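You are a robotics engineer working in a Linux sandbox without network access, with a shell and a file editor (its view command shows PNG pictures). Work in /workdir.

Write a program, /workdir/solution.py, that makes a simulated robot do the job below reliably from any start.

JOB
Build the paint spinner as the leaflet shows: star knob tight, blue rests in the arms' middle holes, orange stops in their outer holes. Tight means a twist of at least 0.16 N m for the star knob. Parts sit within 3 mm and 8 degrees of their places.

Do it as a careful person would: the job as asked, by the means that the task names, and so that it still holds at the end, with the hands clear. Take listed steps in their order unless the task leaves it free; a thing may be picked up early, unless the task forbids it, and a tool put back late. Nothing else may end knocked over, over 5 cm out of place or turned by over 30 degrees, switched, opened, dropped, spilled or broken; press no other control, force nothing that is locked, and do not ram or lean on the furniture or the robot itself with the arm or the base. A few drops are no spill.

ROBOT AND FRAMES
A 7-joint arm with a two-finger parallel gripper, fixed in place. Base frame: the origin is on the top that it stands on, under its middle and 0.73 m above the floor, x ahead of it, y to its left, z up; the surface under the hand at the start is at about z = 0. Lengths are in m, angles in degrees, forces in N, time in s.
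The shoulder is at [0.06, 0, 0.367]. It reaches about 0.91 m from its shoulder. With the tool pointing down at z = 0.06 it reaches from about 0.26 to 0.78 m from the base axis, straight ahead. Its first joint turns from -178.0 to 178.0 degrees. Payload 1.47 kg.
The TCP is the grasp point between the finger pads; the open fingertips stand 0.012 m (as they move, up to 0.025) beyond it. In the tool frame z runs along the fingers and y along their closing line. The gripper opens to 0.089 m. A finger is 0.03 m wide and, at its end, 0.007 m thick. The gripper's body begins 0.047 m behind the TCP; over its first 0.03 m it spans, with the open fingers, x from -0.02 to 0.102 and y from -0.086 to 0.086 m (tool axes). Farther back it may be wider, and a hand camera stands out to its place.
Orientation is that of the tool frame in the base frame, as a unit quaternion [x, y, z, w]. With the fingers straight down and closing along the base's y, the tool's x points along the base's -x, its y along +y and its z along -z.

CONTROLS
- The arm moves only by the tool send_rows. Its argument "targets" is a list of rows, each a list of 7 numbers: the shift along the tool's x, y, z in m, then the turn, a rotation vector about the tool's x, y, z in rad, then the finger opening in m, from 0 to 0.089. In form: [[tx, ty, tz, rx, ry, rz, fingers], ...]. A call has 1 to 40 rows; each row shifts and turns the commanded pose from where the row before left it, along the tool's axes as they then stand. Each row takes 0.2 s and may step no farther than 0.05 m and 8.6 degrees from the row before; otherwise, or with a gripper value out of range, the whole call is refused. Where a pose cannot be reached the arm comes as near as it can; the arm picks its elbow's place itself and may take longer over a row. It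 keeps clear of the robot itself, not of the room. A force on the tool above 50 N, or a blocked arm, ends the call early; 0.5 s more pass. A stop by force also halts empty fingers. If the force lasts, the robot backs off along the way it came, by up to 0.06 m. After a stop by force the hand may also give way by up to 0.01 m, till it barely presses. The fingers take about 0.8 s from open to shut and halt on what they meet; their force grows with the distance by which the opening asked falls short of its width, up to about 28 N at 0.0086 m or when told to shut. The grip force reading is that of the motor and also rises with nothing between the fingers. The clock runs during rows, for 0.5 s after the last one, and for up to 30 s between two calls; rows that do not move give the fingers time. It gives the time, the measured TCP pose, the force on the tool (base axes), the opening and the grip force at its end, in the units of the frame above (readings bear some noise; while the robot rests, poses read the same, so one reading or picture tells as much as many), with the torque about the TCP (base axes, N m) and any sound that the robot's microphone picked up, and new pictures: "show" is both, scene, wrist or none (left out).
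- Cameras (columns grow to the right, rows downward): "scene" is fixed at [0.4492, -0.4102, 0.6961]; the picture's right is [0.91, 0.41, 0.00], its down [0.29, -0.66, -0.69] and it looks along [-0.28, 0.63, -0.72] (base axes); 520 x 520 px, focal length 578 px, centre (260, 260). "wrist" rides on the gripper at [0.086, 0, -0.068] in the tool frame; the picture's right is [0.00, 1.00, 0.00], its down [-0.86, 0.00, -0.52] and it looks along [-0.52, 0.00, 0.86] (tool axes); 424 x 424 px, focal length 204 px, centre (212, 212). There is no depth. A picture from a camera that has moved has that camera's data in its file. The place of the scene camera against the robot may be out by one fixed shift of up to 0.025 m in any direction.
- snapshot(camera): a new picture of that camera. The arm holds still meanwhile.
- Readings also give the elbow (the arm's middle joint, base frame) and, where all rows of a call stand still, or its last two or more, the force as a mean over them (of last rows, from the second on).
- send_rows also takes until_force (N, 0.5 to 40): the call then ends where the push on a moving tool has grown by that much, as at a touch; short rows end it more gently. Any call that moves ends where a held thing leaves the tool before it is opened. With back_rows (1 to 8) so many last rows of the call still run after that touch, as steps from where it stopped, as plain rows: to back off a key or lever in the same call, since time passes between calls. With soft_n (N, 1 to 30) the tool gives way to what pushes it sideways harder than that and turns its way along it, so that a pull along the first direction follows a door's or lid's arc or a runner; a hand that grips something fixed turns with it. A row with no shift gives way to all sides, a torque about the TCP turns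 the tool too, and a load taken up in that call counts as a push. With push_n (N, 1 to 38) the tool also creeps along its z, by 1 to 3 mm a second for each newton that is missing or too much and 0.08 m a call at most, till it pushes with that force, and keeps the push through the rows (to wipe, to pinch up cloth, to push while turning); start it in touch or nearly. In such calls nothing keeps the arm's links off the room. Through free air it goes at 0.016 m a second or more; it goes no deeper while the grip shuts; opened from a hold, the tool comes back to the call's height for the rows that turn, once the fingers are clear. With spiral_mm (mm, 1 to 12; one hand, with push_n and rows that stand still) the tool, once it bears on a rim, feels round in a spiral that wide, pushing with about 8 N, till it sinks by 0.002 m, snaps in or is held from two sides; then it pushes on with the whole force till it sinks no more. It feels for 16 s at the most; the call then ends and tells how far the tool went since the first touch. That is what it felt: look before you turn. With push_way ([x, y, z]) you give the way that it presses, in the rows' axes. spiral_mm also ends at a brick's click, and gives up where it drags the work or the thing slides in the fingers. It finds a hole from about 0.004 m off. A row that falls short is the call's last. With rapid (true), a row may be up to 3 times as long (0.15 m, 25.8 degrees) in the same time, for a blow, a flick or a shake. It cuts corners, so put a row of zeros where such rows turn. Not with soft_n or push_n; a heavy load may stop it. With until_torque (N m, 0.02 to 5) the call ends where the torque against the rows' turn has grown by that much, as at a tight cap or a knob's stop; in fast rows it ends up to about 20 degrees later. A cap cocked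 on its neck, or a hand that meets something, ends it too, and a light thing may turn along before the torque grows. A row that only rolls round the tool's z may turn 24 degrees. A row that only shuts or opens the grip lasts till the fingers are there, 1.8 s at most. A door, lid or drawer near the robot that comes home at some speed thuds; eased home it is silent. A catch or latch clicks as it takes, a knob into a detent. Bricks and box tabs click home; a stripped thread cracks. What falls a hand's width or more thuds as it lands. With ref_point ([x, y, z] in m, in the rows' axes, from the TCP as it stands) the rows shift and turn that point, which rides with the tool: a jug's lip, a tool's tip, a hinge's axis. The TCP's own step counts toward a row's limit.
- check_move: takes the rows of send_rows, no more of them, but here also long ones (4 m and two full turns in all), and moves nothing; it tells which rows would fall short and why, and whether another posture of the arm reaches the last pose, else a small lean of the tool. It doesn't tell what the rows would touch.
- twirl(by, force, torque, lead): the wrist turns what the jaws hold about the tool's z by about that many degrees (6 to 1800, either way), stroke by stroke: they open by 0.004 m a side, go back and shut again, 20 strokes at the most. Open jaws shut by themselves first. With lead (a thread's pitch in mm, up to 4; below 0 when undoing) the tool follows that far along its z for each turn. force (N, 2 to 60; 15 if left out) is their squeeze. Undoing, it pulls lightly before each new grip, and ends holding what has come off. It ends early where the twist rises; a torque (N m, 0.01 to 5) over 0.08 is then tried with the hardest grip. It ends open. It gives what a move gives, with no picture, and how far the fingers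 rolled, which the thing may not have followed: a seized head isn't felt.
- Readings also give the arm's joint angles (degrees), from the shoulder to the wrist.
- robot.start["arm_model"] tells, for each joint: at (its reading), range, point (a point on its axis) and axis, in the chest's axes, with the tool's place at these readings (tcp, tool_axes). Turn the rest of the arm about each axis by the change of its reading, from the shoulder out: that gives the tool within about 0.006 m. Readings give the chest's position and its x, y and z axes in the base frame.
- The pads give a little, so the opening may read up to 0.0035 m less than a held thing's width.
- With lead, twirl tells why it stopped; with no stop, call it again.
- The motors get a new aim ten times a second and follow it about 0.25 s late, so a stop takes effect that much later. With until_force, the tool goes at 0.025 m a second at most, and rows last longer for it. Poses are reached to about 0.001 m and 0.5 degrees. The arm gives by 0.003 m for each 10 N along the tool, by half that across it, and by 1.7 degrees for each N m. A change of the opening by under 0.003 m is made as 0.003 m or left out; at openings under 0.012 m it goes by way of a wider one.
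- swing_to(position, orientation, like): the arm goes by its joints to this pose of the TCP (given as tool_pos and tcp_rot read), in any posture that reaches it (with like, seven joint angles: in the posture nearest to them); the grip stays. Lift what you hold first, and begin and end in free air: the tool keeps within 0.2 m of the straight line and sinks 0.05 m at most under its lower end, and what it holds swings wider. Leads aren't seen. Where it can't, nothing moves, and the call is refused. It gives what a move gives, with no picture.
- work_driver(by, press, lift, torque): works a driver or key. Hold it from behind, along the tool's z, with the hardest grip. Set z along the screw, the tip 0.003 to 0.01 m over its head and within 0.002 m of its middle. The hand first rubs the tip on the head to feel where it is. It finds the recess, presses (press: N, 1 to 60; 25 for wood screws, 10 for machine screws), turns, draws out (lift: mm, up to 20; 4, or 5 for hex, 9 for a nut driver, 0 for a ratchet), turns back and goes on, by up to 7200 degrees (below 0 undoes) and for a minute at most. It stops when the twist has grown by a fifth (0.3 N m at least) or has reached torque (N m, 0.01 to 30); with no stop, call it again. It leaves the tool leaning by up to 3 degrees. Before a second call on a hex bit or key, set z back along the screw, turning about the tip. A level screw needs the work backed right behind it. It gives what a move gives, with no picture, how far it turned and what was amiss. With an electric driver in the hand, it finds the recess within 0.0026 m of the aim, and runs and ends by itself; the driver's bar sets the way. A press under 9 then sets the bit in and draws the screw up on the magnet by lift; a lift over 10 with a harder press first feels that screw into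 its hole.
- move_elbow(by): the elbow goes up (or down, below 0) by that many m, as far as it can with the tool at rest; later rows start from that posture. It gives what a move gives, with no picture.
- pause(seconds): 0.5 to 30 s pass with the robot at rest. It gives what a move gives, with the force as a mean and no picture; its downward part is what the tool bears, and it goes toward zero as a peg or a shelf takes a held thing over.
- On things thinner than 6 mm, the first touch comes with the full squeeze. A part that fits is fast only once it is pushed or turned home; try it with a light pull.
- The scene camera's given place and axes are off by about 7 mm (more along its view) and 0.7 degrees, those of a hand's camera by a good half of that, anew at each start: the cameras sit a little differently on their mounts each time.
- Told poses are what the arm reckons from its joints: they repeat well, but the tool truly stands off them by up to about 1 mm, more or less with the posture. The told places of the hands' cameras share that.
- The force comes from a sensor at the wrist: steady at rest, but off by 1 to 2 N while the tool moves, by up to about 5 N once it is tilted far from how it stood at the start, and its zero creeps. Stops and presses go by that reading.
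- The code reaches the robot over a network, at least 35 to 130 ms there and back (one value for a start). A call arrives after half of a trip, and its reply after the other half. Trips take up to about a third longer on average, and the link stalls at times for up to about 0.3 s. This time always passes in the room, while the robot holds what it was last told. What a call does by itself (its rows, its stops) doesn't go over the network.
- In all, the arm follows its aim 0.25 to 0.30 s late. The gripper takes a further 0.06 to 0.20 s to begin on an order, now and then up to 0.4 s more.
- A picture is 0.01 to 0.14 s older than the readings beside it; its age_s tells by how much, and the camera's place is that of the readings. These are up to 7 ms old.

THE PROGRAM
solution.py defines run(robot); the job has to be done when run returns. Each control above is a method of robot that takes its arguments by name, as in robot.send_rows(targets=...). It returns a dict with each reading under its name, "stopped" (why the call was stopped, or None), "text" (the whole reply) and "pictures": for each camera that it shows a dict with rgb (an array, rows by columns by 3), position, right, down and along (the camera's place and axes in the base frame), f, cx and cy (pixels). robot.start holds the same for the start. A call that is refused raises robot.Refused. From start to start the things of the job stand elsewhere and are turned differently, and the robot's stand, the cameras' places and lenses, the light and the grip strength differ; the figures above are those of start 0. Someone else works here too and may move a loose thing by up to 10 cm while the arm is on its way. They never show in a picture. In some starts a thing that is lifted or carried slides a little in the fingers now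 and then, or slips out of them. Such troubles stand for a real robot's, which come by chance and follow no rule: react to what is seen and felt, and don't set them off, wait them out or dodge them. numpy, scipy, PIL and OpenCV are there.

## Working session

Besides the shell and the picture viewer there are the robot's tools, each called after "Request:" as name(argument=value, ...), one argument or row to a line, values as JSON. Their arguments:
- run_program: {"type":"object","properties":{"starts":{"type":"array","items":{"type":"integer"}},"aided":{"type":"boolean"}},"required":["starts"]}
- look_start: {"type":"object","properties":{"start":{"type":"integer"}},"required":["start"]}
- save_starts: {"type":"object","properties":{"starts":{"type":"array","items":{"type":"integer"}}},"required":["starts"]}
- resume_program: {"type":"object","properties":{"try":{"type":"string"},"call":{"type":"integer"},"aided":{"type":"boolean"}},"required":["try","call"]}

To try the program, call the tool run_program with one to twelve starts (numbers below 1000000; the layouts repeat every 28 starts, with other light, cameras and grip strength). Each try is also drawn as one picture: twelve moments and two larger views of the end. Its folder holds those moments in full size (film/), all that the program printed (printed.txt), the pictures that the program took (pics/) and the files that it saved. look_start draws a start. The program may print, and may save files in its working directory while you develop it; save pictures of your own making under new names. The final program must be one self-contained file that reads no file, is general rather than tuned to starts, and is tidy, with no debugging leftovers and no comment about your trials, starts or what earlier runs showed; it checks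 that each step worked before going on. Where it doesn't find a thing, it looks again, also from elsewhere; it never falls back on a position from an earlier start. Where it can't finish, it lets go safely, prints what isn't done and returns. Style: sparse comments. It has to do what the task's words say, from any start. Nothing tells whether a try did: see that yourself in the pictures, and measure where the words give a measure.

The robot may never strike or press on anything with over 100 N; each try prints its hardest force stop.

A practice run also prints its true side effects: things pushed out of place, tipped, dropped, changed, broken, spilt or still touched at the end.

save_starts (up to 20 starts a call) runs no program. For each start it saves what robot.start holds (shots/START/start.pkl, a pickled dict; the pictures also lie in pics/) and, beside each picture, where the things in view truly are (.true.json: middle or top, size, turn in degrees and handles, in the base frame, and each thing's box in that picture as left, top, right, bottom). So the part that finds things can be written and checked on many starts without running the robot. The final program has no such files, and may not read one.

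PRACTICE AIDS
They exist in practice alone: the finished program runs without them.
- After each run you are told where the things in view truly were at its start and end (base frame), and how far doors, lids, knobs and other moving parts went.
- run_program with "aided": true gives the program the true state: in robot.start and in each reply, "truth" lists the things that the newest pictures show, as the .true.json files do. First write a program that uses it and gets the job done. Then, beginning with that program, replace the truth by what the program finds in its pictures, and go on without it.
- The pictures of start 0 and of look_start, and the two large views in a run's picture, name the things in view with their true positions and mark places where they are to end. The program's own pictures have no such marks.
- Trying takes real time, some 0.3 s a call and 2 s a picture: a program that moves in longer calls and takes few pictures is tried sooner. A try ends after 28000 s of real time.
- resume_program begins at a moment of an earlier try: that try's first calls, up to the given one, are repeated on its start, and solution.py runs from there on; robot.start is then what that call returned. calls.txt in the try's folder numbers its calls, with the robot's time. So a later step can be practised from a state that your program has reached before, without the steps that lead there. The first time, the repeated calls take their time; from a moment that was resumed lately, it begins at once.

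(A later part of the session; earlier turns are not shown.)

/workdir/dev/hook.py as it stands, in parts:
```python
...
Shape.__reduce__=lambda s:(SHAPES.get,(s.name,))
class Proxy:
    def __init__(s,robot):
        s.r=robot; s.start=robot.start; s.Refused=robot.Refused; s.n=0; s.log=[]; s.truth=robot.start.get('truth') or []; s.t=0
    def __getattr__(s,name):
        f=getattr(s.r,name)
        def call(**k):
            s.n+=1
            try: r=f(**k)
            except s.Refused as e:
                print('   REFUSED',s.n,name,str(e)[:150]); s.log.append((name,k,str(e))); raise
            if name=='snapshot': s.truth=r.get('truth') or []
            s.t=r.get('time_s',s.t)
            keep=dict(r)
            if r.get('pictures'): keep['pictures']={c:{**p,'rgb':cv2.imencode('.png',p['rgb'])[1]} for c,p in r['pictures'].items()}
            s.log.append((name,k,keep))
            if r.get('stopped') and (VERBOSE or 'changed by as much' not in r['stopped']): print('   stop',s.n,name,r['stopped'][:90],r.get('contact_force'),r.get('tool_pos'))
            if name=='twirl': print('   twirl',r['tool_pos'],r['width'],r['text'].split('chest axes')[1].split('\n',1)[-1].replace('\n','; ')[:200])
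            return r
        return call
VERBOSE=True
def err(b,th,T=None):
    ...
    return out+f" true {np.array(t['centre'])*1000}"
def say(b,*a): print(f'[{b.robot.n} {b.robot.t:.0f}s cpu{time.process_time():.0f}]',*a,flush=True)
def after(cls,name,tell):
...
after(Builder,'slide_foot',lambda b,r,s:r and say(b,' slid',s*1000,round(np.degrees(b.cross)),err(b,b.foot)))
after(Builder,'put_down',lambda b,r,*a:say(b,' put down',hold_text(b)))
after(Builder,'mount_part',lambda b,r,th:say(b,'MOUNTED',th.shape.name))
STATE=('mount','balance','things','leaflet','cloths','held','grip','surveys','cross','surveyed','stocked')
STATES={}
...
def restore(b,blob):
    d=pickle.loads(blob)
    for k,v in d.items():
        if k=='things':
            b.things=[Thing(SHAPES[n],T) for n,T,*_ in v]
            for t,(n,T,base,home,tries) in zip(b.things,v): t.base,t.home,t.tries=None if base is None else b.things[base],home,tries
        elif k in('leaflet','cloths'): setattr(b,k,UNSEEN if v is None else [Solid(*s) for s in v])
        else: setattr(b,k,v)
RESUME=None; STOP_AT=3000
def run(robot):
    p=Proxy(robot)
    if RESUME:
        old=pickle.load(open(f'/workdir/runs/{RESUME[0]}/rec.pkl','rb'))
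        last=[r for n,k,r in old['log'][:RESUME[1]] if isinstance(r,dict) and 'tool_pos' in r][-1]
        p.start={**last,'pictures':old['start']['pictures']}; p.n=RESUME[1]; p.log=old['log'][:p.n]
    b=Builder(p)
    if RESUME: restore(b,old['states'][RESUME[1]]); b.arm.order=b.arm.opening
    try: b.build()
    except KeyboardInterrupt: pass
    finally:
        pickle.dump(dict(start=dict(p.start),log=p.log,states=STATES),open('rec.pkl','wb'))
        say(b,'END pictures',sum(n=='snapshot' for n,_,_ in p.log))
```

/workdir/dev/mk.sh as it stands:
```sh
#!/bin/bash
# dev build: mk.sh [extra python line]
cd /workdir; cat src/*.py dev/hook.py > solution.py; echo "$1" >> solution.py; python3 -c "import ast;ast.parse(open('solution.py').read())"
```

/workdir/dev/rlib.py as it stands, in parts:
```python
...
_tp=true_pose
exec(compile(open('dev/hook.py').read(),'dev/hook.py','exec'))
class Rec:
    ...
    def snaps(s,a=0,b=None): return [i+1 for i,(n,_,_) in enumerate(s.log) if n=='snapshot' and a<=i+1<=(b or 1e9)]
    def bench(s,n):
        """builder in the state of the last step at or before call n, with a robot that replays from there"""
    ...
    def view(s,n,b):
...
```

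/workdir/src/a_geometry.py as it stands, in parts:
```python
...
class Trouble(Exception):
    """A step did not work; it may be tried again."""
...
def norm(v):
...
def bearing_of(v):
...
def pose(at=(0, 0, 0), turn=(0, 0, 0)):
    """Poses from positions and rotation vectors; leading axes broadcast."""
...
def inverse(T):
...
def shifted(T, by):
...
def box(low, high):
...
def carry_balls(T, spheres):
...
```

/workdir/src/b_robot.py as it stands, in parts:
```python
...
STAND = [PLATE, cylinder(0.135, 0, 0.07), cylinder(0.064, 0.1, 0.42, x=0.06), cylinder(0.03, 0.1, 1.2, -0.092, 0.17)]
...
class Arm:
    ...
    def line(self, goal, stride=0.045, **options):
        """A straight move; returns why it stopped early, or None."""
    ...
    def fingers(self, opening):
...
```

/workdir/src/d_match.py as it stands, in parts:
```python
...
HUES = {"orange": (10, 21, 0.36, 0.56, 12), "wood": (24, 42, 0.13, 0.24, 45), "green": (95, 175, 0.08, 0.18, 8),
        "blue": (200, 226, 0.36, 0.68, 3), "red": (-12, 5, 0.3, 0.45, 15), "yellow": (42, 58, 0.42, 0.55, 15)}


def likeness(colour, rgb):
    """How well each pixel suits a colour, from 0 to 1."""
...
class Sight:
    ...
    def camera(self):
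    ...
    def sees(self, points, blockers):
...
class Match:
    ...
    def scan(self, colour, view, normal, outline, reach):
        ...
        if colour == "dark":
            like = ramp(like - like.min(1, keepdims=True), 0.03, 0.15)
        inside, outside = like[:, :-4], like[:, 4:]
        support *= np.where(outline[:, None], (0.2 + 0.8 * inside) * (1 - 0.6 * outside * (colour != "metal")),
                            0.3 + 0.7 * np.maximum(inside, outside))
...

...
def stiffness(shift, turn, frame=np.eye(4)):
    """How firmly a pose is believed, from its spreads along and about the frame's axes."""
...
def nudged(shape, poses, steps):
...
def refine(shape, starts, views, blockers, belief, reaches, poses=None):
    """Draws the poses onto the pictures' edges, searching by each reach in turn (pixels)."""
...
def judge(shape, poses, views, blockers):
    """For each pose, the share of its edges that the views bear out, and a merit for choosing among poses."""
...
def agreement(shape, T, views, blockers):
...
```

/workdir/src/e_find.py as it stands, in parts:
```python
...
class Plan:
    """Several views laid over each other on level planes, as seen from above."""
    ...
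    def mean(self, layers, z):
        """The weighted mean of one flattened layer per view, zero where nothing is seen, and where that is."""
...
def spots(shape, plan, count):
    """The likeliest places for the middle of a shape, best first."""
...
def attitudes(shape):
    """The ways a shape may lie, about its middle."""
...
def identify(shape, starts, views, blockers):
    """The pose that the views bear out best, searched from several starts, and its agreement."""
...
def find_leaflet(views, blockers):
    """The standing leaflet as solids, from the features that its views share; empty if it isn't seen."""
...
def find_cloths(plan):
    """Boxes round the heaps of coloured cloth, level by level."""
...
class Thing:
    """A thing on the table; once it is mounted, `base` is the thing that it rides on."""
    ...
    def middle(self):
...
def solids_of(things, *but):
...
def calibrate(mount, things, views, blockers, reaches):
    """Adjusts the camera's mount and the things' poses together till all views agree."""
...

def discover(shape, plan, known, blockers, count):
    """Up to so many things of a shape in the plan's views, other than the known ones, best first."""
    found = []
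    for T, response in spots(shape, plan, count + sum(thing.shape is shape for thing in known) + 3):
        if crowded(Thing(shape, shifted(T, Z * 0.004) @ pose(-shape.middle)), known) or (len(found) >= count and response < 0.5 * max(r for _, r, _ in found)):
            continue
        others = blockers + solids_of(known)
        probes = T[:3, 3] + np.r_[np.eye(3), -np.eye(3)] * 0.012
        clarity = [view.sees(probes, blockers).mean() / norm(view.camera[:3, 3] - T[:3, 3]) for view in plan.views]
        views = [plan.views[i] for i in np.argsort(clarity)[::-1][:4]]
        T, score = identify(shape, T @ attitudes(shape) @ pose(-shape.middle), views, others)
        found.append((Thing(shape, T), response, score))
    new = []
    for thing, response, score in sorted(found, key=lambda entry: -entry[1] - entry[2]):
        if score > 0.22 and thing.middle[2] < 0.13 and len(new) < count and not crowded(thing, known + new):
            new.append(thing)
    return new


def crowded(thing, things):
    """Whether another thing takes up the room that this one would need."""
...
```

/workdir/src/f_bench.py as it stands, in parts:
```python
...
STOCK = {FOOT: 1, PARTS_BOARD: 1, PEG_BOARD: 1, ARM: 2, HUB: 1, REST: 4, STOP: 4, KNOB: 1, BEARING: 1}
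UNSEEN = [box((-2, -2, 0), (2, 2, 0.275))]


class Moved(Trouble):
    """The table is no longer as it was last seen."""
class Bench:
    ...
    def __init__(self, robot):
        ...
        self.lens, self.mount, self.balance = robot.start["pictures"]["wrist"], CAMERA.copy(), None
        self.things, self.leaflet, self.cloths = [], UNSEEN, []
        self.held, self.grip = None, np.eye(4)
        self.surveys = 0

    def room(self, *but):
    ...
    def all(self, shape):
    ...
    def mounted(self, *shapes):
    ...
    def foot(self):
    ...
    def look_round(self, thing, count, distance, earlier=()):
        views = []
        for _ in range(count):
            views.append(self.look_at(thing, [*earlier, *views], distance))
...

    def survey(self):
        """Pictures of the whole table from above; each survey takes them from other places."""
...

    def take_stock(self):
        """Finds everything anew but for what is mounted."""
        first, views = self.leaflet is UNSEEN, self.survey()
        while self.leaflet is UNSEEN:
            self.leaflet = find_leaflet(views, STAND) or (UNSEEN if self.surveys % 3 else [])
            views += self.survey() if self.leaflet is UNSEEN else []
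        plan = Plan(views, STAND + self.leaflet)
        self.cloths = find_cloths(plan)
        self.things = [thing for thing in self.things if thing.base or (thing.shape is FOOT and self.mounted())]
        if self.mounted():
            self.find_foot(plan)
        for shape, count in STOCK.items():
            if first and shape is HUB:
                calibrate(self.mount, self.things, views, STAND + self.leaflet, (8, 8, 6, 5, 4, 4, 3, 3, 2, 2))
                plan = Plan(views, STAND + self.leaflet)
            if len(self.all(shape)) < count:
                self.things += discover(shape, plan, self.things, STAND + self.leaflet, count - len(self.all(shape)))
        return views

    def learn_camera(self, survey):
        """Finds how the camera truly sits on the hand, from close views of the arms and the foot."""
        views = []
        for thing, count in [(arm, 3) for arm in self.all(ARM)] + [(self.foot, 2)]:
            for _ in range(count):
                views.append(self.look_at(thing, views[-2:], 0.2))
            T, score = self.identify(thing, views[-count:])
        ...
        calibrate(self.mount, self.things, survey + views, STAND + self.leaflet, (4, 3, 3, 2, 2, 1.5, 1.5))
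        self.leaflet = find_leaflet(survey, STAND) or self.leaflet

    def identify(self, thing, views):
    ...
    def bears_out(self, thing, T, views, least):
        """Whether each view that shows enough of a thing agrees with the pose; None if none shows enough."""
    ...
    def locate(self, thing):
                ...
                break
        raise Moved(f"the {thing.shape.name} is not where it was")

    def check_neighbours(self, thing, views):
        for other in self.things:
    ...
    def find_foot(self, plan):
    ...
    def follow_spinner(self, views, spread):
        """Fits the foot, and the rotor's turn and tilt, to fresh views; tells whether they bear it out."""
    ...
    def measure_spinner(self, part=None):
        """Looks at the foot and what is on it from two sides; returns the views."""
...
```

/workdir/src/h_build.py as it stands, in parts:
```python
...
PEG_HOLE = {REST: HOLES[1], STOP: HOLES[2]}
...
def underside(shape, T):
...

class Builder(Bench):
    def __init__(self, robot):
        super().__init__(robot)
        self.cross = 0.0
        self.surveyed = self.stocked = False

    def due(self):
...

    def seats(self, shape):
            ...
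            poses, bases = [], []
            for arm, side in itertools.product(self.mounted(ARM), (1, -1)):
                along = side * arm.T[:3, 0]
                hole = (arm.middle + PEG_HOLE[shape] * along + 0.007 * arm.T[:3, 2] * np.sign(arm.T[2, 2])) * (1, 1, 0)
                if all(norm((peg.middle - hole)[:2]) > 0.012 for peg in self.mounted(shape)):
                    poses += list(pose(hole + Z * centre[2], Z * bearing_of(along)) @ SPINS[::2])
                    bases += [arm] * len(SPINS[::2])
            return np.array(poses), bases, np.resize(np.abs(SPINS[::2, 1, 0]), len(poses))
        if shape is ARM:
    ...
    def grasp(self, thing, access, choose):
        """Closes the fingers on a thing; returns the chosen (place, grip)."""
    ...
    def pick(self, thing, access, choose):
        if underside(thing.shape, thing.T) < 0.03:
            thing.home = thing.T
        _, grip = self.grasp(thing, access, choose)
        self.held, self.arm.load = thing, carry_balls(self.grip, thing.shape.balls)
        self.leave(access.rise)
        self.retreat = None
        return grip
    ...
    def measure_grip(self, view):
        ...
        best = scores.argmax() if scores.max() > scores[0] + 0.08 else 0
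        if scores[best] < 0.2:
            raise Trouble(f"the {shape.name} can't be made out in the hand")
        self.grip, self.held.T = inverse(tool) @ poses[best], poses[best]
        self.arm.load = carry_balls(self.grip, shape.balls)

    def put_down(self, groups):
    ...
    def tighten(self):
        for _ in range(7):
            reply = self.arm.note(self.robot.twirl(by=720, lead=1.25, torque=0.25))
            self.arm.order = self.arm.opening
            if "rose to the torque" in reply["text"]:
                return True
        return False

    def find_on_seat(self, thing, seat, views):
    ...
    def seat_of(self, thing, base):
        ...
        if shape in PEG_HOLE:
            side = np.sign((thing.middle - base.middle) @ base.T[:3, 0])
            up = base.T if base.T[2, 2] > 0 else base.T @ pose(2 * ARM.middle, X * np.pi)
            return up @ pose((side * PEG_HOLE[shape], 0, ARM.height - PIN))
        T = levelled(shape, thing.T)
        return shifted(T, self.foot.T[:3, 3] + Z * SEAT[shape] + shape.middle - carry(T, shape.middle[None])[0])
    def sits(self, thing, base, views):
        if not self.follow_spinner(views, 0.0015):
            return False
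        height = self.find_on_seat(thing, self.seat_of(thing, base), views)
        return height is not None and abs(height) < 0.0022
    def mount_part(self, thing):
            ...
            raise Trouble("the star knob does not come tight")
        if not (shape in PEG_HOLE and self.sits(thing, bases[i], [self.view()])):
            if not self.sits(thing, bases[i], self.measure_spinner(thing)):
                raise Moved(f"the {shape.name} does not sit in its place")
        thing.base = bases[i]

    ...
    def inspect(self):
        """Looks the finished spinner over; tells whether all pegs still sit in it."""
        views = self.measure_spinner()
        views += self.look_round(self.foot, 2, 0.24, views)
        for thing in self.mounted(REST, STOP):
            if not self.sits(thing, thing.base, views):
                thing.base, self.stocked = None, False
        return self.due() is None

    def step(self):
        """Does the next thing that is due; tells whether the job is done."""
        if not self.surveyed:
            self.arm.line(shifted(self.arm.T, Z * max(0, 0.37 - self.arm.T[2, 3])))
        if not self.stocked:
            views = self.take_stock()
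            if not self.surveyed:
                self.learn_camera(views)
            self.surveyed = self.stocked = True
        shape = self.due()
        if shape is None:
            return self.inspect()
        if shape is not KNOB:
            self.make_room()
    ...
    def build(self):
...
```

View /workdir/pics/m.png

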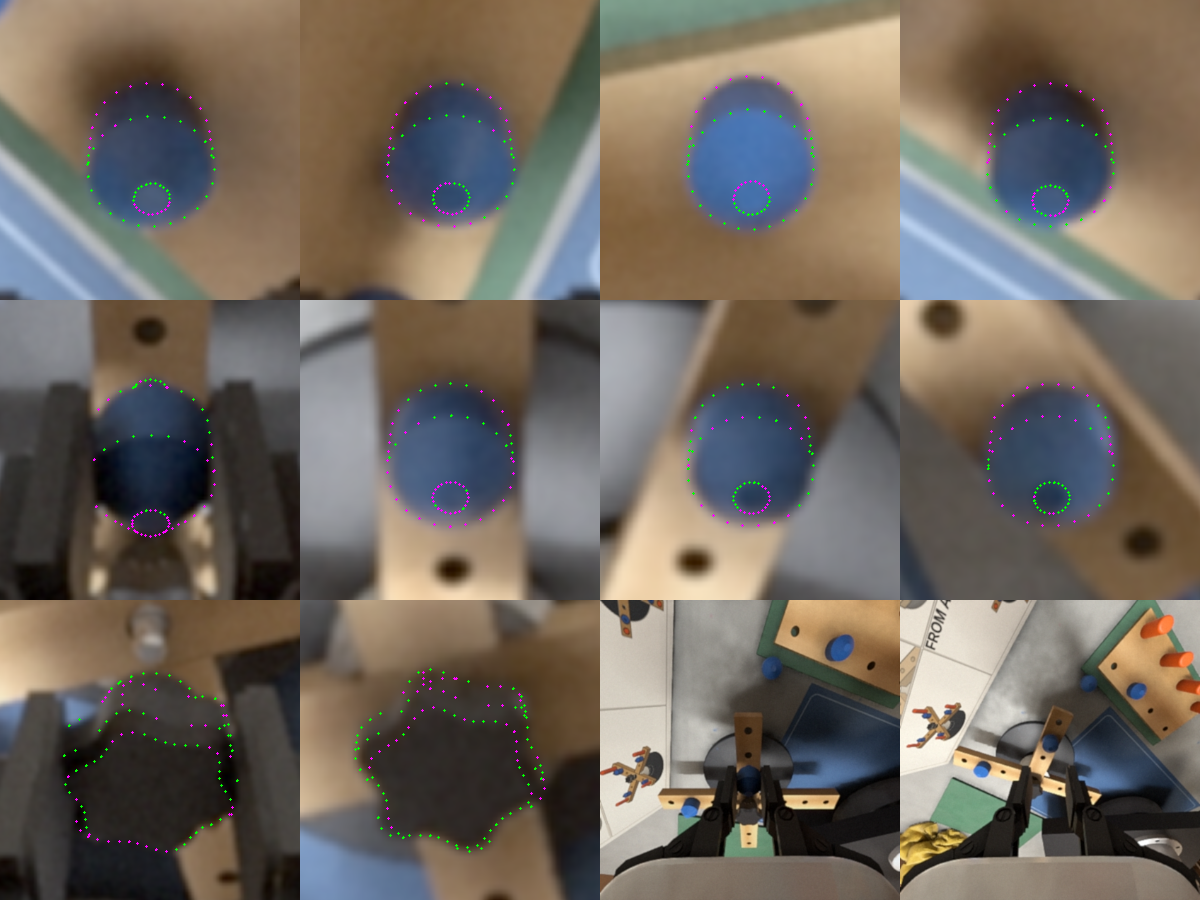

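```bash
cd /workdir; export OMP_NUM_THREADS=1 OPENBLAS_NUM_THREADS=1; python3 - <<'EOF'
s=open('src/d_match.py').read()
s=s.replace('''        "blue": (200, 226, 0.36, 0.68, 3), "red": (-12, 5, 0.3, 0.45, 15), "yellow": (42, 58, 0.42, 0.55, 15)}
''','''        "blue": (200, 226, 0.36, 0.68, 3), "red": (-12, 5, 0.3, 0.45, 15), "yellow": (42, 58, 0.42, 0.55, 15),
        "bluish": (195, 240, 0.1, 0.38, 5)}
''')
s=s.replace('''        inside, outside = like[:, :-4], like[:, 4:]
''','''        inside, outside = (likeness("bluish", rgb) if colour == "blue" else like)[:, :-4], like[:, 4:]  # blur pales blue
''')
open('src/d_match.py','w').write(s)
EOF
python3 dev/t24.py; cat dev/t12.py; cat dev/t14.py
```

```text
[1. 1. 1.]
321 0.5296096224407536 [[28.9 38.5 60.6]]
323 0.5607660457484577 [[30.9 50.5 81.8]]
325 0.6536328042858951 [[ 44.4  86.3 155.2]]
331 0.5113819186730701 [[26.9 38.5 62.8]]
341 0.4419487711942422 [[11.5 21.1 37.9]]
351 0.5120764735017657 [[34.3 52.6 82.8]]
353 0.5859501443616986 [[34.6 51.6 82.3]]
355 0.5080543114679505 [[29.7 43.9 68.5]]
271 0.40530661118140937 [[17.9 15.6 12.2]]
285 0.43697449387227355 [[22.7 18.9 17. ]]
exec(open('dev/vlib.py').read())
STOCK={FOOT:1,PARTS_BOARD:1,PEG_BOARD:1,ARM:2,HUB:1,REST:4,STOP:4,KNOB:1,BEARING:1}
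def err(f,m): e=inverse(MOUNTS[f])@m; return f"{e[:3,3]*1000} {np.degrees(turn_of(e))}"
for f in SETS[eval(sys.argv[1])]:
    d=load(f,CAMERA); vs=[s['view'] for s in d['shots'][:8]]; t0=time.time()
    L=STAND+find_leaflet(vs,STAND); plan=Plan(vs,L); things=[]; out=[]
    for sh,n in STOCK.items():
        if sh is HUB:
            calibrate(d['mount'],things,vs,L,(5,4,3,3,2,2)); plan=Plan(vs,L)
        new=discover(sh,plan,things,L,n); o=[]
        for th in new:
            t=min((t for t in d['truth'].values() if KIND.get(t['name']) is sh),key=lambda t:norm(th.middle-t['centre'])); e=norm(th.middle-t['centre']); dt=np.degrees(tilt_of(th.T))-t['tilt']
            o.append(f"{agreement(sh,th.T,vs,L+solids_of(things))*100:.0f}/{e*1000:.0f}{'' if e<0.012 else 'X'}{f'({dt:.0f})' if abs(dt)>12 else ''}")
        things+=new; out.append(sh.name.split()[-1][:4]+' '+' '.join(o+['MISS']*(n-len(new))))
    print(sno(f),err(f,d['mount']),' | '.join(out),f'{time.time()-t0:.0f}s',flush=True)
    pickle.dump([(t.shape.name,t.T) for t in things],open(f'dev/stock{sno(f)}.pkl','wb'))
exec(open('dev/vlib.py').read())
rng=np.random.default_rng(0); NV=int(sys.argv[2]); tiles=[]
for f in SETS[eval(sys.argv[1])]:
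    d=load(f); out=[]; t0=time.time()
    known={k:Thing(KIND[t['name']],true_pose(t)) for k,t in d['truth'].items() if t['name'] in KIND}
    for k,t in d['truth'].items():
        vs=[s['view'] for s in d['shots'] if s['tag'].startswith(f'{k}:')][:NV]
        if not vs: continue
        sh=KIND[t['name']]; T=pose(t['centre']+rng.normal(0,0.002,3),Z*(rad(t['yaw']+rng.normal(0,1.5)) if sh is ARM else 0))
        bl=STAND+solids_of(known.values(),known[k])
        P,sc=identify(sh,T@attitudes(sh)@pose(-sh.middle),vs,bl); th=Thing(sh,P); e=norm(th.middle-t['centre']); tilt=np.degrees(tilt_of(P)); dt=tilt-t['tilt']
        if sh is BEARING: dt=min(tilt,180-tilt)-t['tilt']
        dy=np.degrees(wrap(bearing_of(P[:3,0])-rad(t['yaw']+30*(sh is KNOB)),2*np.pi/sh.turns)) if sh.turns and t['tilt'] in(0,180) else 0
        bad=e>0.003 or abs(dt)>5 or abs(dy)>4
        out.append(f"{sh.name.split()[-1][:3]}{'['+str(t['tilt'])+']' if t['tilt'] else ''} {sc*100:.0f}/{e*1000:.1f}"+(f' BAD({dt:.0f},{dy:.0f})' if bad else ''))
        if bad: tiles+=[overlay(v,[(sh,P)],bl) for v in vs[:2]]
    print(sno(f),' '.join(out),f'{time.time()-t0:.0f}s',flush=True)
if tiles: sheet(tiles[:24],name=sys.argv[3])
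```

```bash
cd /workdir; export OMP_NUM_THREADS=1 OPENBLAS_NUM_THREADS=1; cat > dev/ed.py <<'EOF'
def sub(path,*pairs):
    s=open(path).read()
    for a,b in zip(pairs[::2],pairs[1::2]):
        assert s.count(a)==1,(s.count(a),a[:80])
        s=s.replace(a,b)
    open(path,'w').write(s)
EOF
python3 - <<'EOF'
exec(open('dev/ed.py').read())
sub('src/e_find.py',
'''def discover(shape, plan, known, blockers, count):
    """Up to so many things of a shape in the plan's views, other than the known ones, best first."""
    found = []
    for T, response in spots(shape, plan, count + sum(thing.shape is shape for thing in known) + 3):
        if crowded(Thing(shape, shifted(T, Z * 0.004) @ pose(-shape.middle)), known) or (len(found) >= count and response < 0.5 * max(r for _, r, _ in found)):
            continue
        others = blockers + solids_of(known)
        probes = T[:3, 3] + np.r_[np.eye(3), -np.eye(3)] * 0.012
        clarity = [view.sees(probes, blockers).mean() / norm(view.camera[:3, 3] - T[:3, 3]) for view in plan.views]
        views = [plan.views[i] for i in np.argsort(clarity)[::-1][:4]]
        T, score = identify(shape, T @ attitudes(shape) @ pose(-shape.middle), views, others)
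        found.append((Thing(shape, T), response, score))
    new = []
    for thing, response, score in sorted(found, key=lambda entry: -entry[1] - entry[2]):
        if score > 0.22 and thing.middle[2] < 0.13 and len(new) < count and not crowded(thing, known + new):
            new.append(thing)
    return new
''','''def clearest(views, point, blockers):
    probes = point + np.r_[np.eye(3), -np.eye(3)] * 0.012
    return sorted(views, key=lambda view: -view.sees(probes, blockers).mean() / norm(view.camera[:3, 3] - point))[:4]


def discover(shape, plan, known, blockers, count, refuted=()):
    """Up to so many new things of a shape in the plan's views, best first; refuted ones count against their places."""
    found, best = [], 0
    for T, response in spots(shape, plan, count + sum(thing.shape is shape for thing in [*known, *refuted]) + 3):
        doubt = 0.6 ** sum(thing.shape is shape and norm(thing.middle - T[:3, 3]) < 0.025 for thing in refuted)
        taken = crowded(Thing(shape, shifted(T, Z * 0.004) @ pose(-shape.middle)), known)
        if not taken and (len(found) < count or response > 0.5 * best):
            T, score = identify(shape, T @ attitudes(shape) @ pose(-shape.middle), clearest(plan.views, T[:3, 3], blockers),
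                                blockers + solids_of(known))
            if score > 0.22 and Thing(shape, T).middle[2] < 0.13:
                found.append((doubt * (response + score), Thing(shape, T)))
                best = max(best, doubt * response)
    new = []
    for _, thing in sorted(found, key=lambda entry: -entry[0]):
        if len(new) < count and not crowded(thing, known + new):
            new.append(thing)
    return new
''')
sub('src/f_bench.py',
'''        self.things, self.leaflet, self.cloths = [], UNSEEN, []
''','''        self.things, self.refuted, self.leaflet, self.cloths = [], [], UNSEEN, []
''',
'''        """Finds everything anew but for what is mounted."""''','''        """Looks the table over, and finds all that is not where it was known to be."""''',
'''        self.things = [thing for thing in self.things if thing.base or (thing.shape is FOOT and self.mounted())]
        if self.mounted():
            self.find_foot(plan)
''','''        if self.all(FOOT):
            self.find_foot(plan)
        self.things = [thing for thing in self.things if thing.base or thing.shape is FOOT or self.in_place(thing, views)]
''',
'''            if len(self.all(shape)) < count:
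                self.things += discover(shape, plan, self.things, STAND + self.leaflet, count - len(self.all(shape)))
        return views
''','''            if len(self.all(shape)) < count:
                self.things += discover(shape, plan, self.things, STAND + self.leaflet, count - len(self.all(shape)), self.refuted)
        return views

    def in_place(self, thing, views):
        views, blockers = clearest(views, thing.middle, STAND + self.leaflet), self.blockers(thing)
        T = refine(thing.shape, thing.T[None], views, blockers, stiffness(0.001, 0.01), (3, 2, 2))[0]
        return norm(T[:3, 3] - thing.T[:3, 3]) < 0.003 and agreement(thing.shape, T, views, blockers) > 0.35
''',
'''                break
        raise Moved(f"the {thing.shape.name} is not where it was")
''','''                break
        self.things.remove(thing)
        self.refuted.append(thing)
        raise Moved(f"the {thing.shape.name} is not where it was")
''')
sub('src/h_build.py',
'''        if scores[best] < 0.2:
            raise Trouble(f"the {shape.name} can't be made out in the hand")
        self.grip, self.held.T = inverse(tool) @ poses[best], poses[best]
        self.arm.load = carry_balls(self.grip, shape.balls)
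''','''        if scores[best] > 0.18:
            self.grip, self.held.T = inverse(tool) @ poses[best], poses[best]
            self.arm.load = carry_balls(self.grip, shape.balls)
''',
'''        if underside(thing.shape, thing.T) < 0.03:
            thing.home = thing.T
        _, grip = self.grasp(thing, access, choose)
''','''        if underside(thing.shape, thing.T) < 0.03:
            thing.home = thing.T
        _, grip = self.grasp(thing, access, choose)
        if thing.shape is KNOB and norm(thing.T[:3, 3] - self.foot.T[:3, 3] - Z * (SEAT[KNOB] + 0.005)) < 0.008:
            self.unscrew()
''',
'''        for _ in range(7):
            reply = self.arm.note(self.robot.twirl(by=720, lead=1.25, torque=0.25))
            self.arm.order = self.arm.opening
            if "rose to the torque" in reply["text"]:
                return True
        return False
''','''        for _ in range(6):
            reply = self.arm.note(self.robot.twirl(by=720, lead=1.25, torque=0.25))
            self.arm.order = self.arm.opening
            if "rose to the torque" in reply["text"]:
                return True
        return False

    def unscrew(self):
        for _ in range(6):
            self.arm.note(self.robot.twirl(by=-720, lead=-1.25, force=28))
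            if self.arm.opening < WIDTH[KNOB] + 0.0035:
                return self.arm.fingers(0)
            self.arm.order = self.arm.opening
        raise Trouble("the star knob does not come off")
''',
'''            side = np.sign((thing.middle - base.middle) @ base.T[:3, 0])
            up = base.T if base.T[2, 2] > 0 else base.T @ pose(2 * ARM.middle, X * np.pi)
            return up @ pose((side * PEG_HOLE[shape], 0, ARM.height - PIN))
''','''            return min(holes_in(base, shape), key=lambda T: norm(T[:3, 3] - thing.middle))
''',
'''        if not self.follow_spinner(views, 0.0015):
            return False
        height =''','''        height =''',
'''        if not (shape in PEG_HOLE and self.sits(thing, bases[i], [self.view()])):
            if not self.sits(thing, bases[i], self.measure_spinner(thing)):
                raise Moved(f"the {shape.name} does not sit in its place")
''','''        views = [self.view()] if shape in PEG_HOLE else []
        if not (views and self.follow_spinner(views, 0.0015) and self.sits(thing, bases[i], views)):
            if not self.sits(thing, bases[i], self.measure_spinner(thing)):
                raise Moved(f"the {shape.name} does not sit in its place")
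''',
'''            for arm, side in itertools.product(self.mounted(ARM), (1, -1)):
                along = side * arm.T[:3, 0]
                hole = (arm.middle + PEG_HOLE[shape] * along + 0.007 * arm.T[:3, 2] * np.sign(arm.T[2, 2])) * (1, 1, 0)
                if all(norm((peg.middle - hole)[:2]) > 0.012 for peg in self.mounted(shape)):
                    poses += list(pose(hole + Z * centre[2], Z * bearing_of(along)) @ SPINS[::2])
                    bases += [arm] * len(SPINS[::2])
''','''            for arm in self.mounted(ARM):
                for T in holes_in(arm, shape):
                    hole = T[:3, 3] + PIN * T[:3, 2]
                    if all(norm((peg.middle - hole)[:2]) > 0.012 for peg in self.mounted(shape)):
                        poses += list(pose((*hole[:2], centre[2]), Z * bearing_of(T[:3, 0])) @ SPINS[::2])
                        bases += [arm] * len(SPINS[::2])
''',
'''class Builder(Bench):
''','''def holes_in(arm, shape):
    """The poses of a peg in the two holes that an arm has for it."""
    up = arm.T if arm.T[2, 2] > 0 else arm.T @ pose(2 * ARM.middle, X * np.pi)
    return up @ SPINS[::12] @ pose((PEG_HOLE[shape], 0, ARM.height - PIN))


class Builder(Bench):
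''',
'''        """Looks the finished spinner over; tells whether all pegs still sit in it."""
        views = self.measure_spinner()
        views += self.look_round(self.foot, 2, 0.24, views)
        for thing in self.mounted(REST, STOP):
            if not self.sits(thing, thing.base, views):
                thing.base, self.stocked = None, False
        return self.due() is None
''','''        """Looks the spinner over from all sides to see which holes have their pegs."""
        views = self.measure_spinner()
        views += self.look_round(self.foot, 2, 0.24, views)
        self.follow_spinner(views, 0.0015)
        for shape, arm in itertools.product(PEG_HOLE, self.mounted(ARM)):
            for T in holes_in(arm, shape):
                peg = Thing(shape, T)
                there = [thing for thing in self.all(shape) if norm(thing.middle - peg.middle) < 0.012]
                others = [thing for thing in self.things if thing not in there]
                kept, self.things = [thing for thing in there if not thing.base], others
                if self.sits(peg, arm, views):
                    peg.base, kept = arm, [peg]
                self.things += kept
''',
'''            self.surveyed = self.stocked = True
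        shape = self.due()
        if shape is None:
            return self.inspect()
''','''            if self.mounted(KNOB):
                self.inspect()
            self.surveyed = self.stocked = True
        shape = self.due()
        if shape is None:
            self.inspect()
            return self.due() is None
''')
sub('dev/hook.py',
'''def say(b,*a): print(f'[{b.robot.n} {b.robot.t:.0f}s cpu{time.process_time():.0f}]',*a,flush=True)''',
'''def say(b,*a): note(f'[{b.robot.n} {b.robot.t:.0f}s]',*a)''',
'''class Proxy:''','''_print=print; LOG=None
def note(*a): _print(*a,file=LOG,flush=True)
def print(*a):
    _print(*a,flush=True)
    if LOG: note('>>>',*a)
class Proxy:''',
"print('   REFUSED'","note('   REFUSED'","print('   stop'","note('   stop'","print('   twirl'","note('   twirl'",
"r['stopped'][:90]","r['stopped'][:50]",
"    p=Proxy(robot)\n    if RESUME:","    global LOG; LOG=open('log.txt','w')\n    p=Proxy(robot)\n    if RESUME:",
"        say(b,'END pictures',sum(n=='snapshot' for n,_,_ in p.log))","        print('END calls',p.n,'pictures',sum(n=='snapshot' for n,_,_ in p.log))",
"    try: b.build()","    if TWEAK: TWEAK(b)\n    try: b.build()",
"RESUME=None; STOP_AT=3000","RESUME=TWEAK=None; STOP_AT=1000",
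"VERBOSE=True","VERBOSE=False",
"after(Builder,'put_down'","after(Builder,'inspect',lambda b,r:say(b,'inspected',len(b.mounted(REST)),len(b.mounted(STOP))))\nafter(Builder,'put_down'")
EOF
cat > dev/t25.py <<'EOF'
exec(open('dev/rlib.py').read())
for name in ('016_start0','016_start1'):
    r=Rec(name); keys=sorted(r.states)
    for k in keys:
        b=r.bench(k)
        if not b.mounted(KNOB) or k>520: continue
        ns=r.snaps(k-8,k)[-2:]
        if not ns: continue
        vs=[r.view(n,b) for n in ns[-1:]]; out=[]
        for shape,arm in itertools.product(PEG_HOLE,b.mounted(ARM)):
            for T in holes_in(arm,shape):
                peg=Thing(shape,T); there=[t for t in b.all(shape) if norm(t.middle-peg.middle)<0.012]
                bl=b.blockers(*there)
                starts = nudged(shape, T, np.outer((0, 0.003, 0.006, 0.009, 0.013, 0.018, 0.026, 0.038, 0.05), np.eye(6)[2]))
                poses = refine(shape, starts, vs, bl, stiffness((0.0008, 0.0008, 0.0015), (0.02, 0.02, 0.05)), (4, 3, 2, 2))
                sc=judge(shape,poses,vs,bl)[0]; out.append(f"{'X' if there else '-'}{sc[0]*100:.0f}/{sc.max()*100:.0f}")
        print(name,k,' '.join(out))
EOF
python3 dev/t25.py
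```

```text
016_start0 243 -1/2 -4/4 -2/11 -1/3 -2/2 -0/2 -1/3 -0/2
016_start0 279 -2/7 -4/8 -1/5 X70/70 -3/4 -4/7 -2/4 -1/6
016_start0 316 -1/5 X60/60 -1/3 X55/55 -1/3 -0/7 -1/3 -1/4
016_start0 350 X70/70 X63/63 -5/19 X66/66 -1/6 -2/2 -3/7 -0/2
016_start0 383 X61/61 X67/67 X61/61 X0/0 -0/2 -0/2 -2/5 -0/0
016_start0 413 X60/63 X55/55 X56/57 X54/54 -1/5 -1/4 -2/3 X59/62
016_start0 437 X50/50 X59/59 X41/47 X58/58 -0/2 X52/52 -2/6 X69/69
016_start0 468 X53/53 X66/66 X66/66 X68/68 X60/61 X47/47 -1/7 X71/71
016_start0 499 X61/61 X64/64 X65/65 X0/0 X65/65 X72/72 X58/58 X0/0
016_start1 287 -1/3 -1/2 -1/3 -1/8 -0/0 -0/3 -0/0 -1/3
016_start1 319 -2/6 -4/11 X68/68 -1/6 -2/4 -1/2 -1/5 -4/5
016_start1 355 -2/3 X52/52 X79/79 -0/6 -0/0 -2/4 -2/3 -1/3
016_start1 375 -0/0 -52/52 X0/0 -1/2 -0/0 -1/2 -0/0 -0/0
```

```bash
cd /workdir; export OMP_NUM_THREADS=1 OPENBLAS_NUM_THREADS=1; (python3 dev/t12.py "slice(0,7)" > /tmp/a.txt 2>&1 & python3 dev/t12.py "slice(7,14)" > /tmp/b.txt 2>&1; wait); cat /tmp/a.txt /tmp/b.txt | sed 's/\[.*\] \[.*\] //'
```

```text
0 foot 51/6 | boar 56/4 | boar 30/4 | arm 65/5 64/6 | hub 59/1 | rest 69/1 65/1 72/1 73/1 | stop 74/1 75/0 70/1 70/1 | knob 58/1 | bear 62/1 25s
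2 foot 46/8 | boar 55/9 | boar 32/3 | arm 68/5 64/6(180) | hub 60/2 | rest 75/1 70/1 73/1 75/1 | stop 78/1 74/1 75/1 67/1 | knob 60/1 | bear 68/1 25s
3 foot 48/8 | boar 37/7 | boar 35/8 | arm 59/5(180) 48/5 | hub 62/0 | rest 78/0 80/1 80/0 65/1 | stop 82/1 82/1 82/1 70/1 | knob 60/0 | bear 68/0 28s
9 foot 44/3 | boar 48/6 | boar 37/3 | arm 69/4 66/5 | hub 56/1 | rest 69/1 73/1 71/1 71/0 | stop 75/1 74/1 74/1 72/1 | knob 55/1 | bear 70/1 28s
11 foot 53/4 | boar 57/2 | boar 39/4 | arm 65/4 64/4(180) | hub 56/1 | rest 70/1 71/1 70/1 43/1 | stop 72/1 75/1 74/1 72/0 | knob 64/1 | bear 70/1 25s
13 foot 53/5 | boar 43/5 | boar 42/7 | arm 59/4 60/4(-180) | hub 62/1 | rest 80/1 79/1 66/1 70/1 | stop 80/0 81/1 81/1 81/1 | knob 64/1 | bear 66/1 26s
14 foot 58/13X | boar 62/11 | boar 44/12 | arm 67/13X 67/12X | hub 53/1 | rest 74/1 73/1 66/1 62/1 | stop 71/1 75/0 68/1 62/1 | knob 54/1 | bear 52/1 27s
16 foot 44/3 | boar 42/4 | boar 36/4 | arm 44/10 43/5 | hub 63/0 | rest 68/1 64/1 76/1 76/1 | stop 79/1 81/1 80/1 78/1 | knob 67/1 | bear 75/1 28s
17 foot 58/6 | boar 42/4 | boar 37/4 | arm 60/6 60/5 | hub 58/2 | rest 70/1 77/1 74/0 73/1 | stop 70/1 63/1 65/1 61/1 | knob 64/1 | bear 62/1 25s
19 foot 45/9 | boar 56/10 | boar 39/10 | arm 65/9 60/8 | hub 60/1 | rest 71/1 73/1 74/1 72/0 | stop 75/0 75/1 71/0 73/0 | knob 59/2 | bear 75/2 27s
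20 foot 41/9 | boar 30/9 | boar 33/11 | arm 48/7 45/6(180) | hub 60/1 | rest 78/1 55/1 59/1 51/1 | stop 80/1 81/1 81/1 74/1 | knob 61/1 | bear 71/1 28s
22 foot 46/11 | boar 47/7 | boar 29/7 | arm 65/11 63/11 | hub 62/2 | rest 58/4 68/4 61/1 59/7(180) | stop 67/3 65/4 65/4 61/2 | knob 63/1 | bear 75/3 24s
23 foot 57/3 | boar 48/3 | boar 44/1 | arm 65/2 68/1 | hub 63/1 | rest 75/1 79/1 73/1 69/1 | stop 77/0 71/1 71/0 68/0 | knob 60/1 | bear 68/1 29s
27 foot 60/6 | boar 45/6 | boar 27/9 | arm 54/6 54/6(180) | hub 55/8(180) | rest 57/3 39/4 46/6 MISS | stop 53/6 36/1(19) 35/14X(27) 36/5 | knob 36/463X | bear 62/3 24s
```

```bash
cd /workdir; export OMP_NUM_THREADS=1 OPENBLAS_NUM_THREADS=1; python3 - <<'EOF'
exec(open('dev/ed.py').read())
s=open('src/f_bench.py').read()
a=s.index('    def take_stock'); b=s.index('    def in_place')
s=s[:a]+'''    def take_stock(self):
        """Looks the table over, and finds all that is not where it was known to be."""
        views = self.survey()
        while self.leaflet is UNSEEN:
            self.leaflet = find_leaflet(views, STAND) or (UNSEEN if self.surveys % 3 else [])
            views += self.survey() if self.leaflet is UNSEEN else []
        if not self.calibrated:
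            self.things = []
            self.find_things((*GROUNDED, ARM), views)
            self.learn_camera(views)
        else:
            if self.all(FOOT):
                self.find_foot(Plan(views, STAND + self.leaflet))
            self.things = [thing for thing in self.things if thing.base or thing.shape is FOOT or self.in_place(thing, views)]
        self.find_things(STOCK, views)

    def find_things(self, shapes, views):
        plan = Plan(views, STAND + self.leaflet)
        self.cloths = find_cloths(plan)
        for shape in shapes:
            missing = STOCK[shape] - len(self.all(shape))
            if missing > 0:
                self.things += discover(shape, plan, self.things, STAND + self.leaflet, missing, self.refuted)

'''+s[b:]
open('src/f_bench.py','w').write(s)
sub('src/f_bench.py',
'''        views = []
        for thing, count in [(arm, 3)''','''        calibrate(self.mount, self.things, survey, STAND + self.leaflet, (8, 8, 6, 5, 4, 4, 3, 3, 2, 2))
        self.cloths.append(SMALL_THINGS)
        views = []
        for thing, count in [(arm, 3)''',
'''        self.leaflet = find_leaflet(survey, STAND) or self.leaflet
''','''        self.leaflet, self.calibrated = find_leaflet(survey, STAND) or self.leaflet, True
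''',
'''UNSEEN = [box((-2, -2, 0), (2, 2, 0.275))]
''','''UNSEEN = [box((-2, -2, 0), (2, 2, 0.275))]  # the room that is kept for things not yet found
SMALL_THINGS = box((-2, -2, 0), (2, 2, 0.05))
''',
'''        self.surveys = 0
''','''        self.surveys, self.calibrated = 0, False
''')
sub('src/h_build.py',
'''        self.surveyed = self.stocked = False
''','''        self.stocked = False
''',
'''        if not self.surveyed:
            self.arm.line(shifted(self.arm.T, Z * max(0, 0.37 - self.arm.T[2, 3])))
        if not self.stocked:
            views = self.take_stock()
            if not self.surveyed:
                self.learn_camera(views)
''','''        if not self.surveys:
            self.arm.line(shifted(self.arm.T, Z * max(0, 0.37 - self.arm.T[2, 3])))
        if not self.stocked:
            self.take_stock()
''',
"self.surveyed = self.stocked = True","self.stocked = True",
'''                others = [thing for thing in self.things if thing not in there]
                kept, self.things = [thing for thing in there if not thing.base], others
                if self.sits(peg, arm, views):
                    peg.base, kept = arm, [peg]
                self.things += kept
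''','''                self.things = [thing for thing in self.things if thing not in there]
                if self.sits(peg, arm, views):
                    peg.base, there = arm, [peg]
                elif self.bears_out(peg, T, views, 0.25) is not None:
                    there = [thing for thing in there if not thing.base]
                self.things += there
''')
sub('dev/hook.py',"'surveyed','stocked')","'calibrated','stocked')",
"    d=pickle.loads(blob)\n","    d=pickle.loads(blob); b.calibrated=d.get('surveyed',False)\n")
EOF
cat >> dev/tweak_knob.py <<'EOF'
RESUME=('016_start0',243)
def TWEAK(b):
    b.all(KNOB)[0].base=None
STOP_AT=250
EOF
dev/mk.sh "$(cat dev/tweak_knob.py)"
```

```text
(no output)
```

Request:
resume_program(
  try="016_start0",
  call=243,
  aided=true,
)

```text
start 0: the program ran to its end; ended at 948 s after 38 calls; force stops 0; side effects: none; picture: runs/020_start0/film.png
truly, at the start (base frame, m): spinner foot middle [0.226, 0.184, 0.043], turned -45.0 degrees; spinner hub middle [0.124, 0.365, 0.024], turned 102.0 degrees; spinner arm middle [0.004, 0.406, 0.015], turned 56.0 degrees; spinner arm middle [0.05, 0.375, 0.015], turned 56.0 degrees; blue canvas rest middle [0.354, -0.089, 0.017], turned 137.0 degrees; blue canvas rest middle [0.33, 0.018, 0.027], turned -45.0 degrees; blue canvas rest middle [0.363, 0.052, 0.027], turned -45.0 degrees; blue canvas rest middle [0.482, 0.064, 0.017], turned -54.0 degrees; orange canvas stop middle [0.331, -0.051, 0.034], turned -45.0 degrees; orange canvas stop middle [0.365, -0.017, 0.034], turned -45.0 degrees; orange canvas stop middle [0.399, 0.017, 0.034], turned -45.0 degrees; orange canvas stop middle [0.445, 0.091, 0.024], turned -88.0 degrees; star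 knob middle [0.229, 0.385, 0.012], turned 83.0 degrees; peg board middle [0.364, 0.018, 0.011], turned -45.0 degrees; red tea towel middle [0.56, -0.097, 0.019], its own corners [[0.561, -0.046, 0.001], [0.475, -0.085, 0.024], [0.479, -0.14, 0.003], [0.655, -0.185, 0.001]], 33% lying open; spinner leaflet middle [0.433, 0.4, 0.133], turned -44.0 degrees
truly, at the end (base frame, m): spinner foot middle [0.259, 0.216, 0.043], turned -31.0 degrees; spinner hub middle [0.259, 0.216, 0.052], turned 60.0 degrees; spinner arm middle [0.259, 0.216, 0.065], turned 60.0 degrees; spinner arm middle [0.259, 0.216, 0.065], turned -30.0 degrees; blue canvas rest middle [0.354, -0.089, 0.017], turned 137.0 degrees; blue canvas rest middle [0.33, 0.018, 0.027], turned -45.0 degrees; blue canvas rest middle [0.363, 0.052, 0.027], turned -45.0 degrees; blue canvas rest middle [0.482, 0.064, 0.017], turned -54.0 degrees; orange canvas stop middle [0.331, -0.051, 0.034], turned -45.0 degrees; orange canvas stop middle [0.365, -0.017, 0.034], turned -45.0 degrees; orange canvas stop middle [0.399, 0.017, 0.034], turned -45.0 degrees; orange canvas stop middle [0.445, 0.091, 0.024], turned -88.0 degrees; star knob middle [0.259, 0.216, 0.085], turned 17.0 degrees; spinner leaflet middle [0.433, 0.4, 0.133], turned -44.0 degrees; peg board middle [0.364, 0.018, 0.011], turned -45.0 degrees; spinner parts board middle [0.06, 0.368, 0.004], turned -34.0 degrees
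END calls 281 pictures 59
```

```bash
cd /workdir; cut -c1-260 runs/020_start0/log.txt
```

```text
[247 532s]  identify star knob 2 0.55 err [ 0.3 -0.6  0.4] tilt 0/0 true [259. 217.  85.]
[251 535s]  confirm err [ 0.1 -0.6  0.6] tilt 0/0 true [259. 217.  85.]
[255 542s]  grasp star knob tool az 49 lean 0 side -0 grip [ 0.4 -0.  35. ] pitch 0.0 w 0.0349
   twirl [0.2596, 0.2164, 0.1112] 0.0512 fingers rolled: -720.0; strokes: 7
   twirl [0.2595, 0.2165, 0.1135] 0.0512 fingers rolled: -720.0; strokes: 6
   stop 258 twirl it has come off its thread and is still held [-0.3, 0.1, 0.6] [0.2592, 0.216, 0.121]
   twirl [0.2592, 0.216, 0.121] 0.0349 fingers rolled: -720.0; strokes: 6; stopped: it has come off its thread and is still held
[265 761s]  in hand 0.39 err [-0.2 -0.8  0.3] tilt 1/1 tool az 45 lean 0 side 0 grip [ 0.4  0.1 35.1] pitch -0.5 w 0.0349
[265 761s]  spinner 1 True err [ 0.1 -1.   0.2] tilt 0/0|err [ 0.1 -0.9  0.5] tilt 179/0 yaw 89.8|err [ 0.  -0.8  0.4] tilt 2/0 yaw 0.0
[271 769s]  lower True 7.7 [0.8, -0.1, 0.3] [ 0. -0.  0.]
   twirl [0.2594, 0.216, 0.1125] 0.0512 fingers rolled: 720.0; strokes: 6
   twirl [0.2592, 0.2159, 0.11] 0.0512 fingers rolled: 720.0; strokes: 6
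   stop 274 twirl the twist at the wrist rose to the torque asked fo [-0.4, -0.1, 0.9] [0.2595, 0.216, 0.1079]
   twirl [0.2595, 0.216, 0.1079] 0.0512 fingers rolled: 700.0; strokes: 7; stopped: the twist at the wrist rose to the torque asked for
[281 948s]  spinner 2 True err [ 0.1 -0.1  0.2] tilt 0/0|err [ 0.2 -0.1 -0.1] tilt 180/0 yaw 89.5|err [0.2 0.  0.4] tilt 1/0 yaw 0.0
[281 948s]  seat star knob -0.2 0.54 err [0.  0.3 0.1] tilt 0/0 true [259. 216.  85.]
[281 948s] MOUNTED star knob
>>> END calls 281 pictures 59
```

```bash
cd /workdir; dev/mk.sh "STOP_AT=900"
```

```text
(no output)
```

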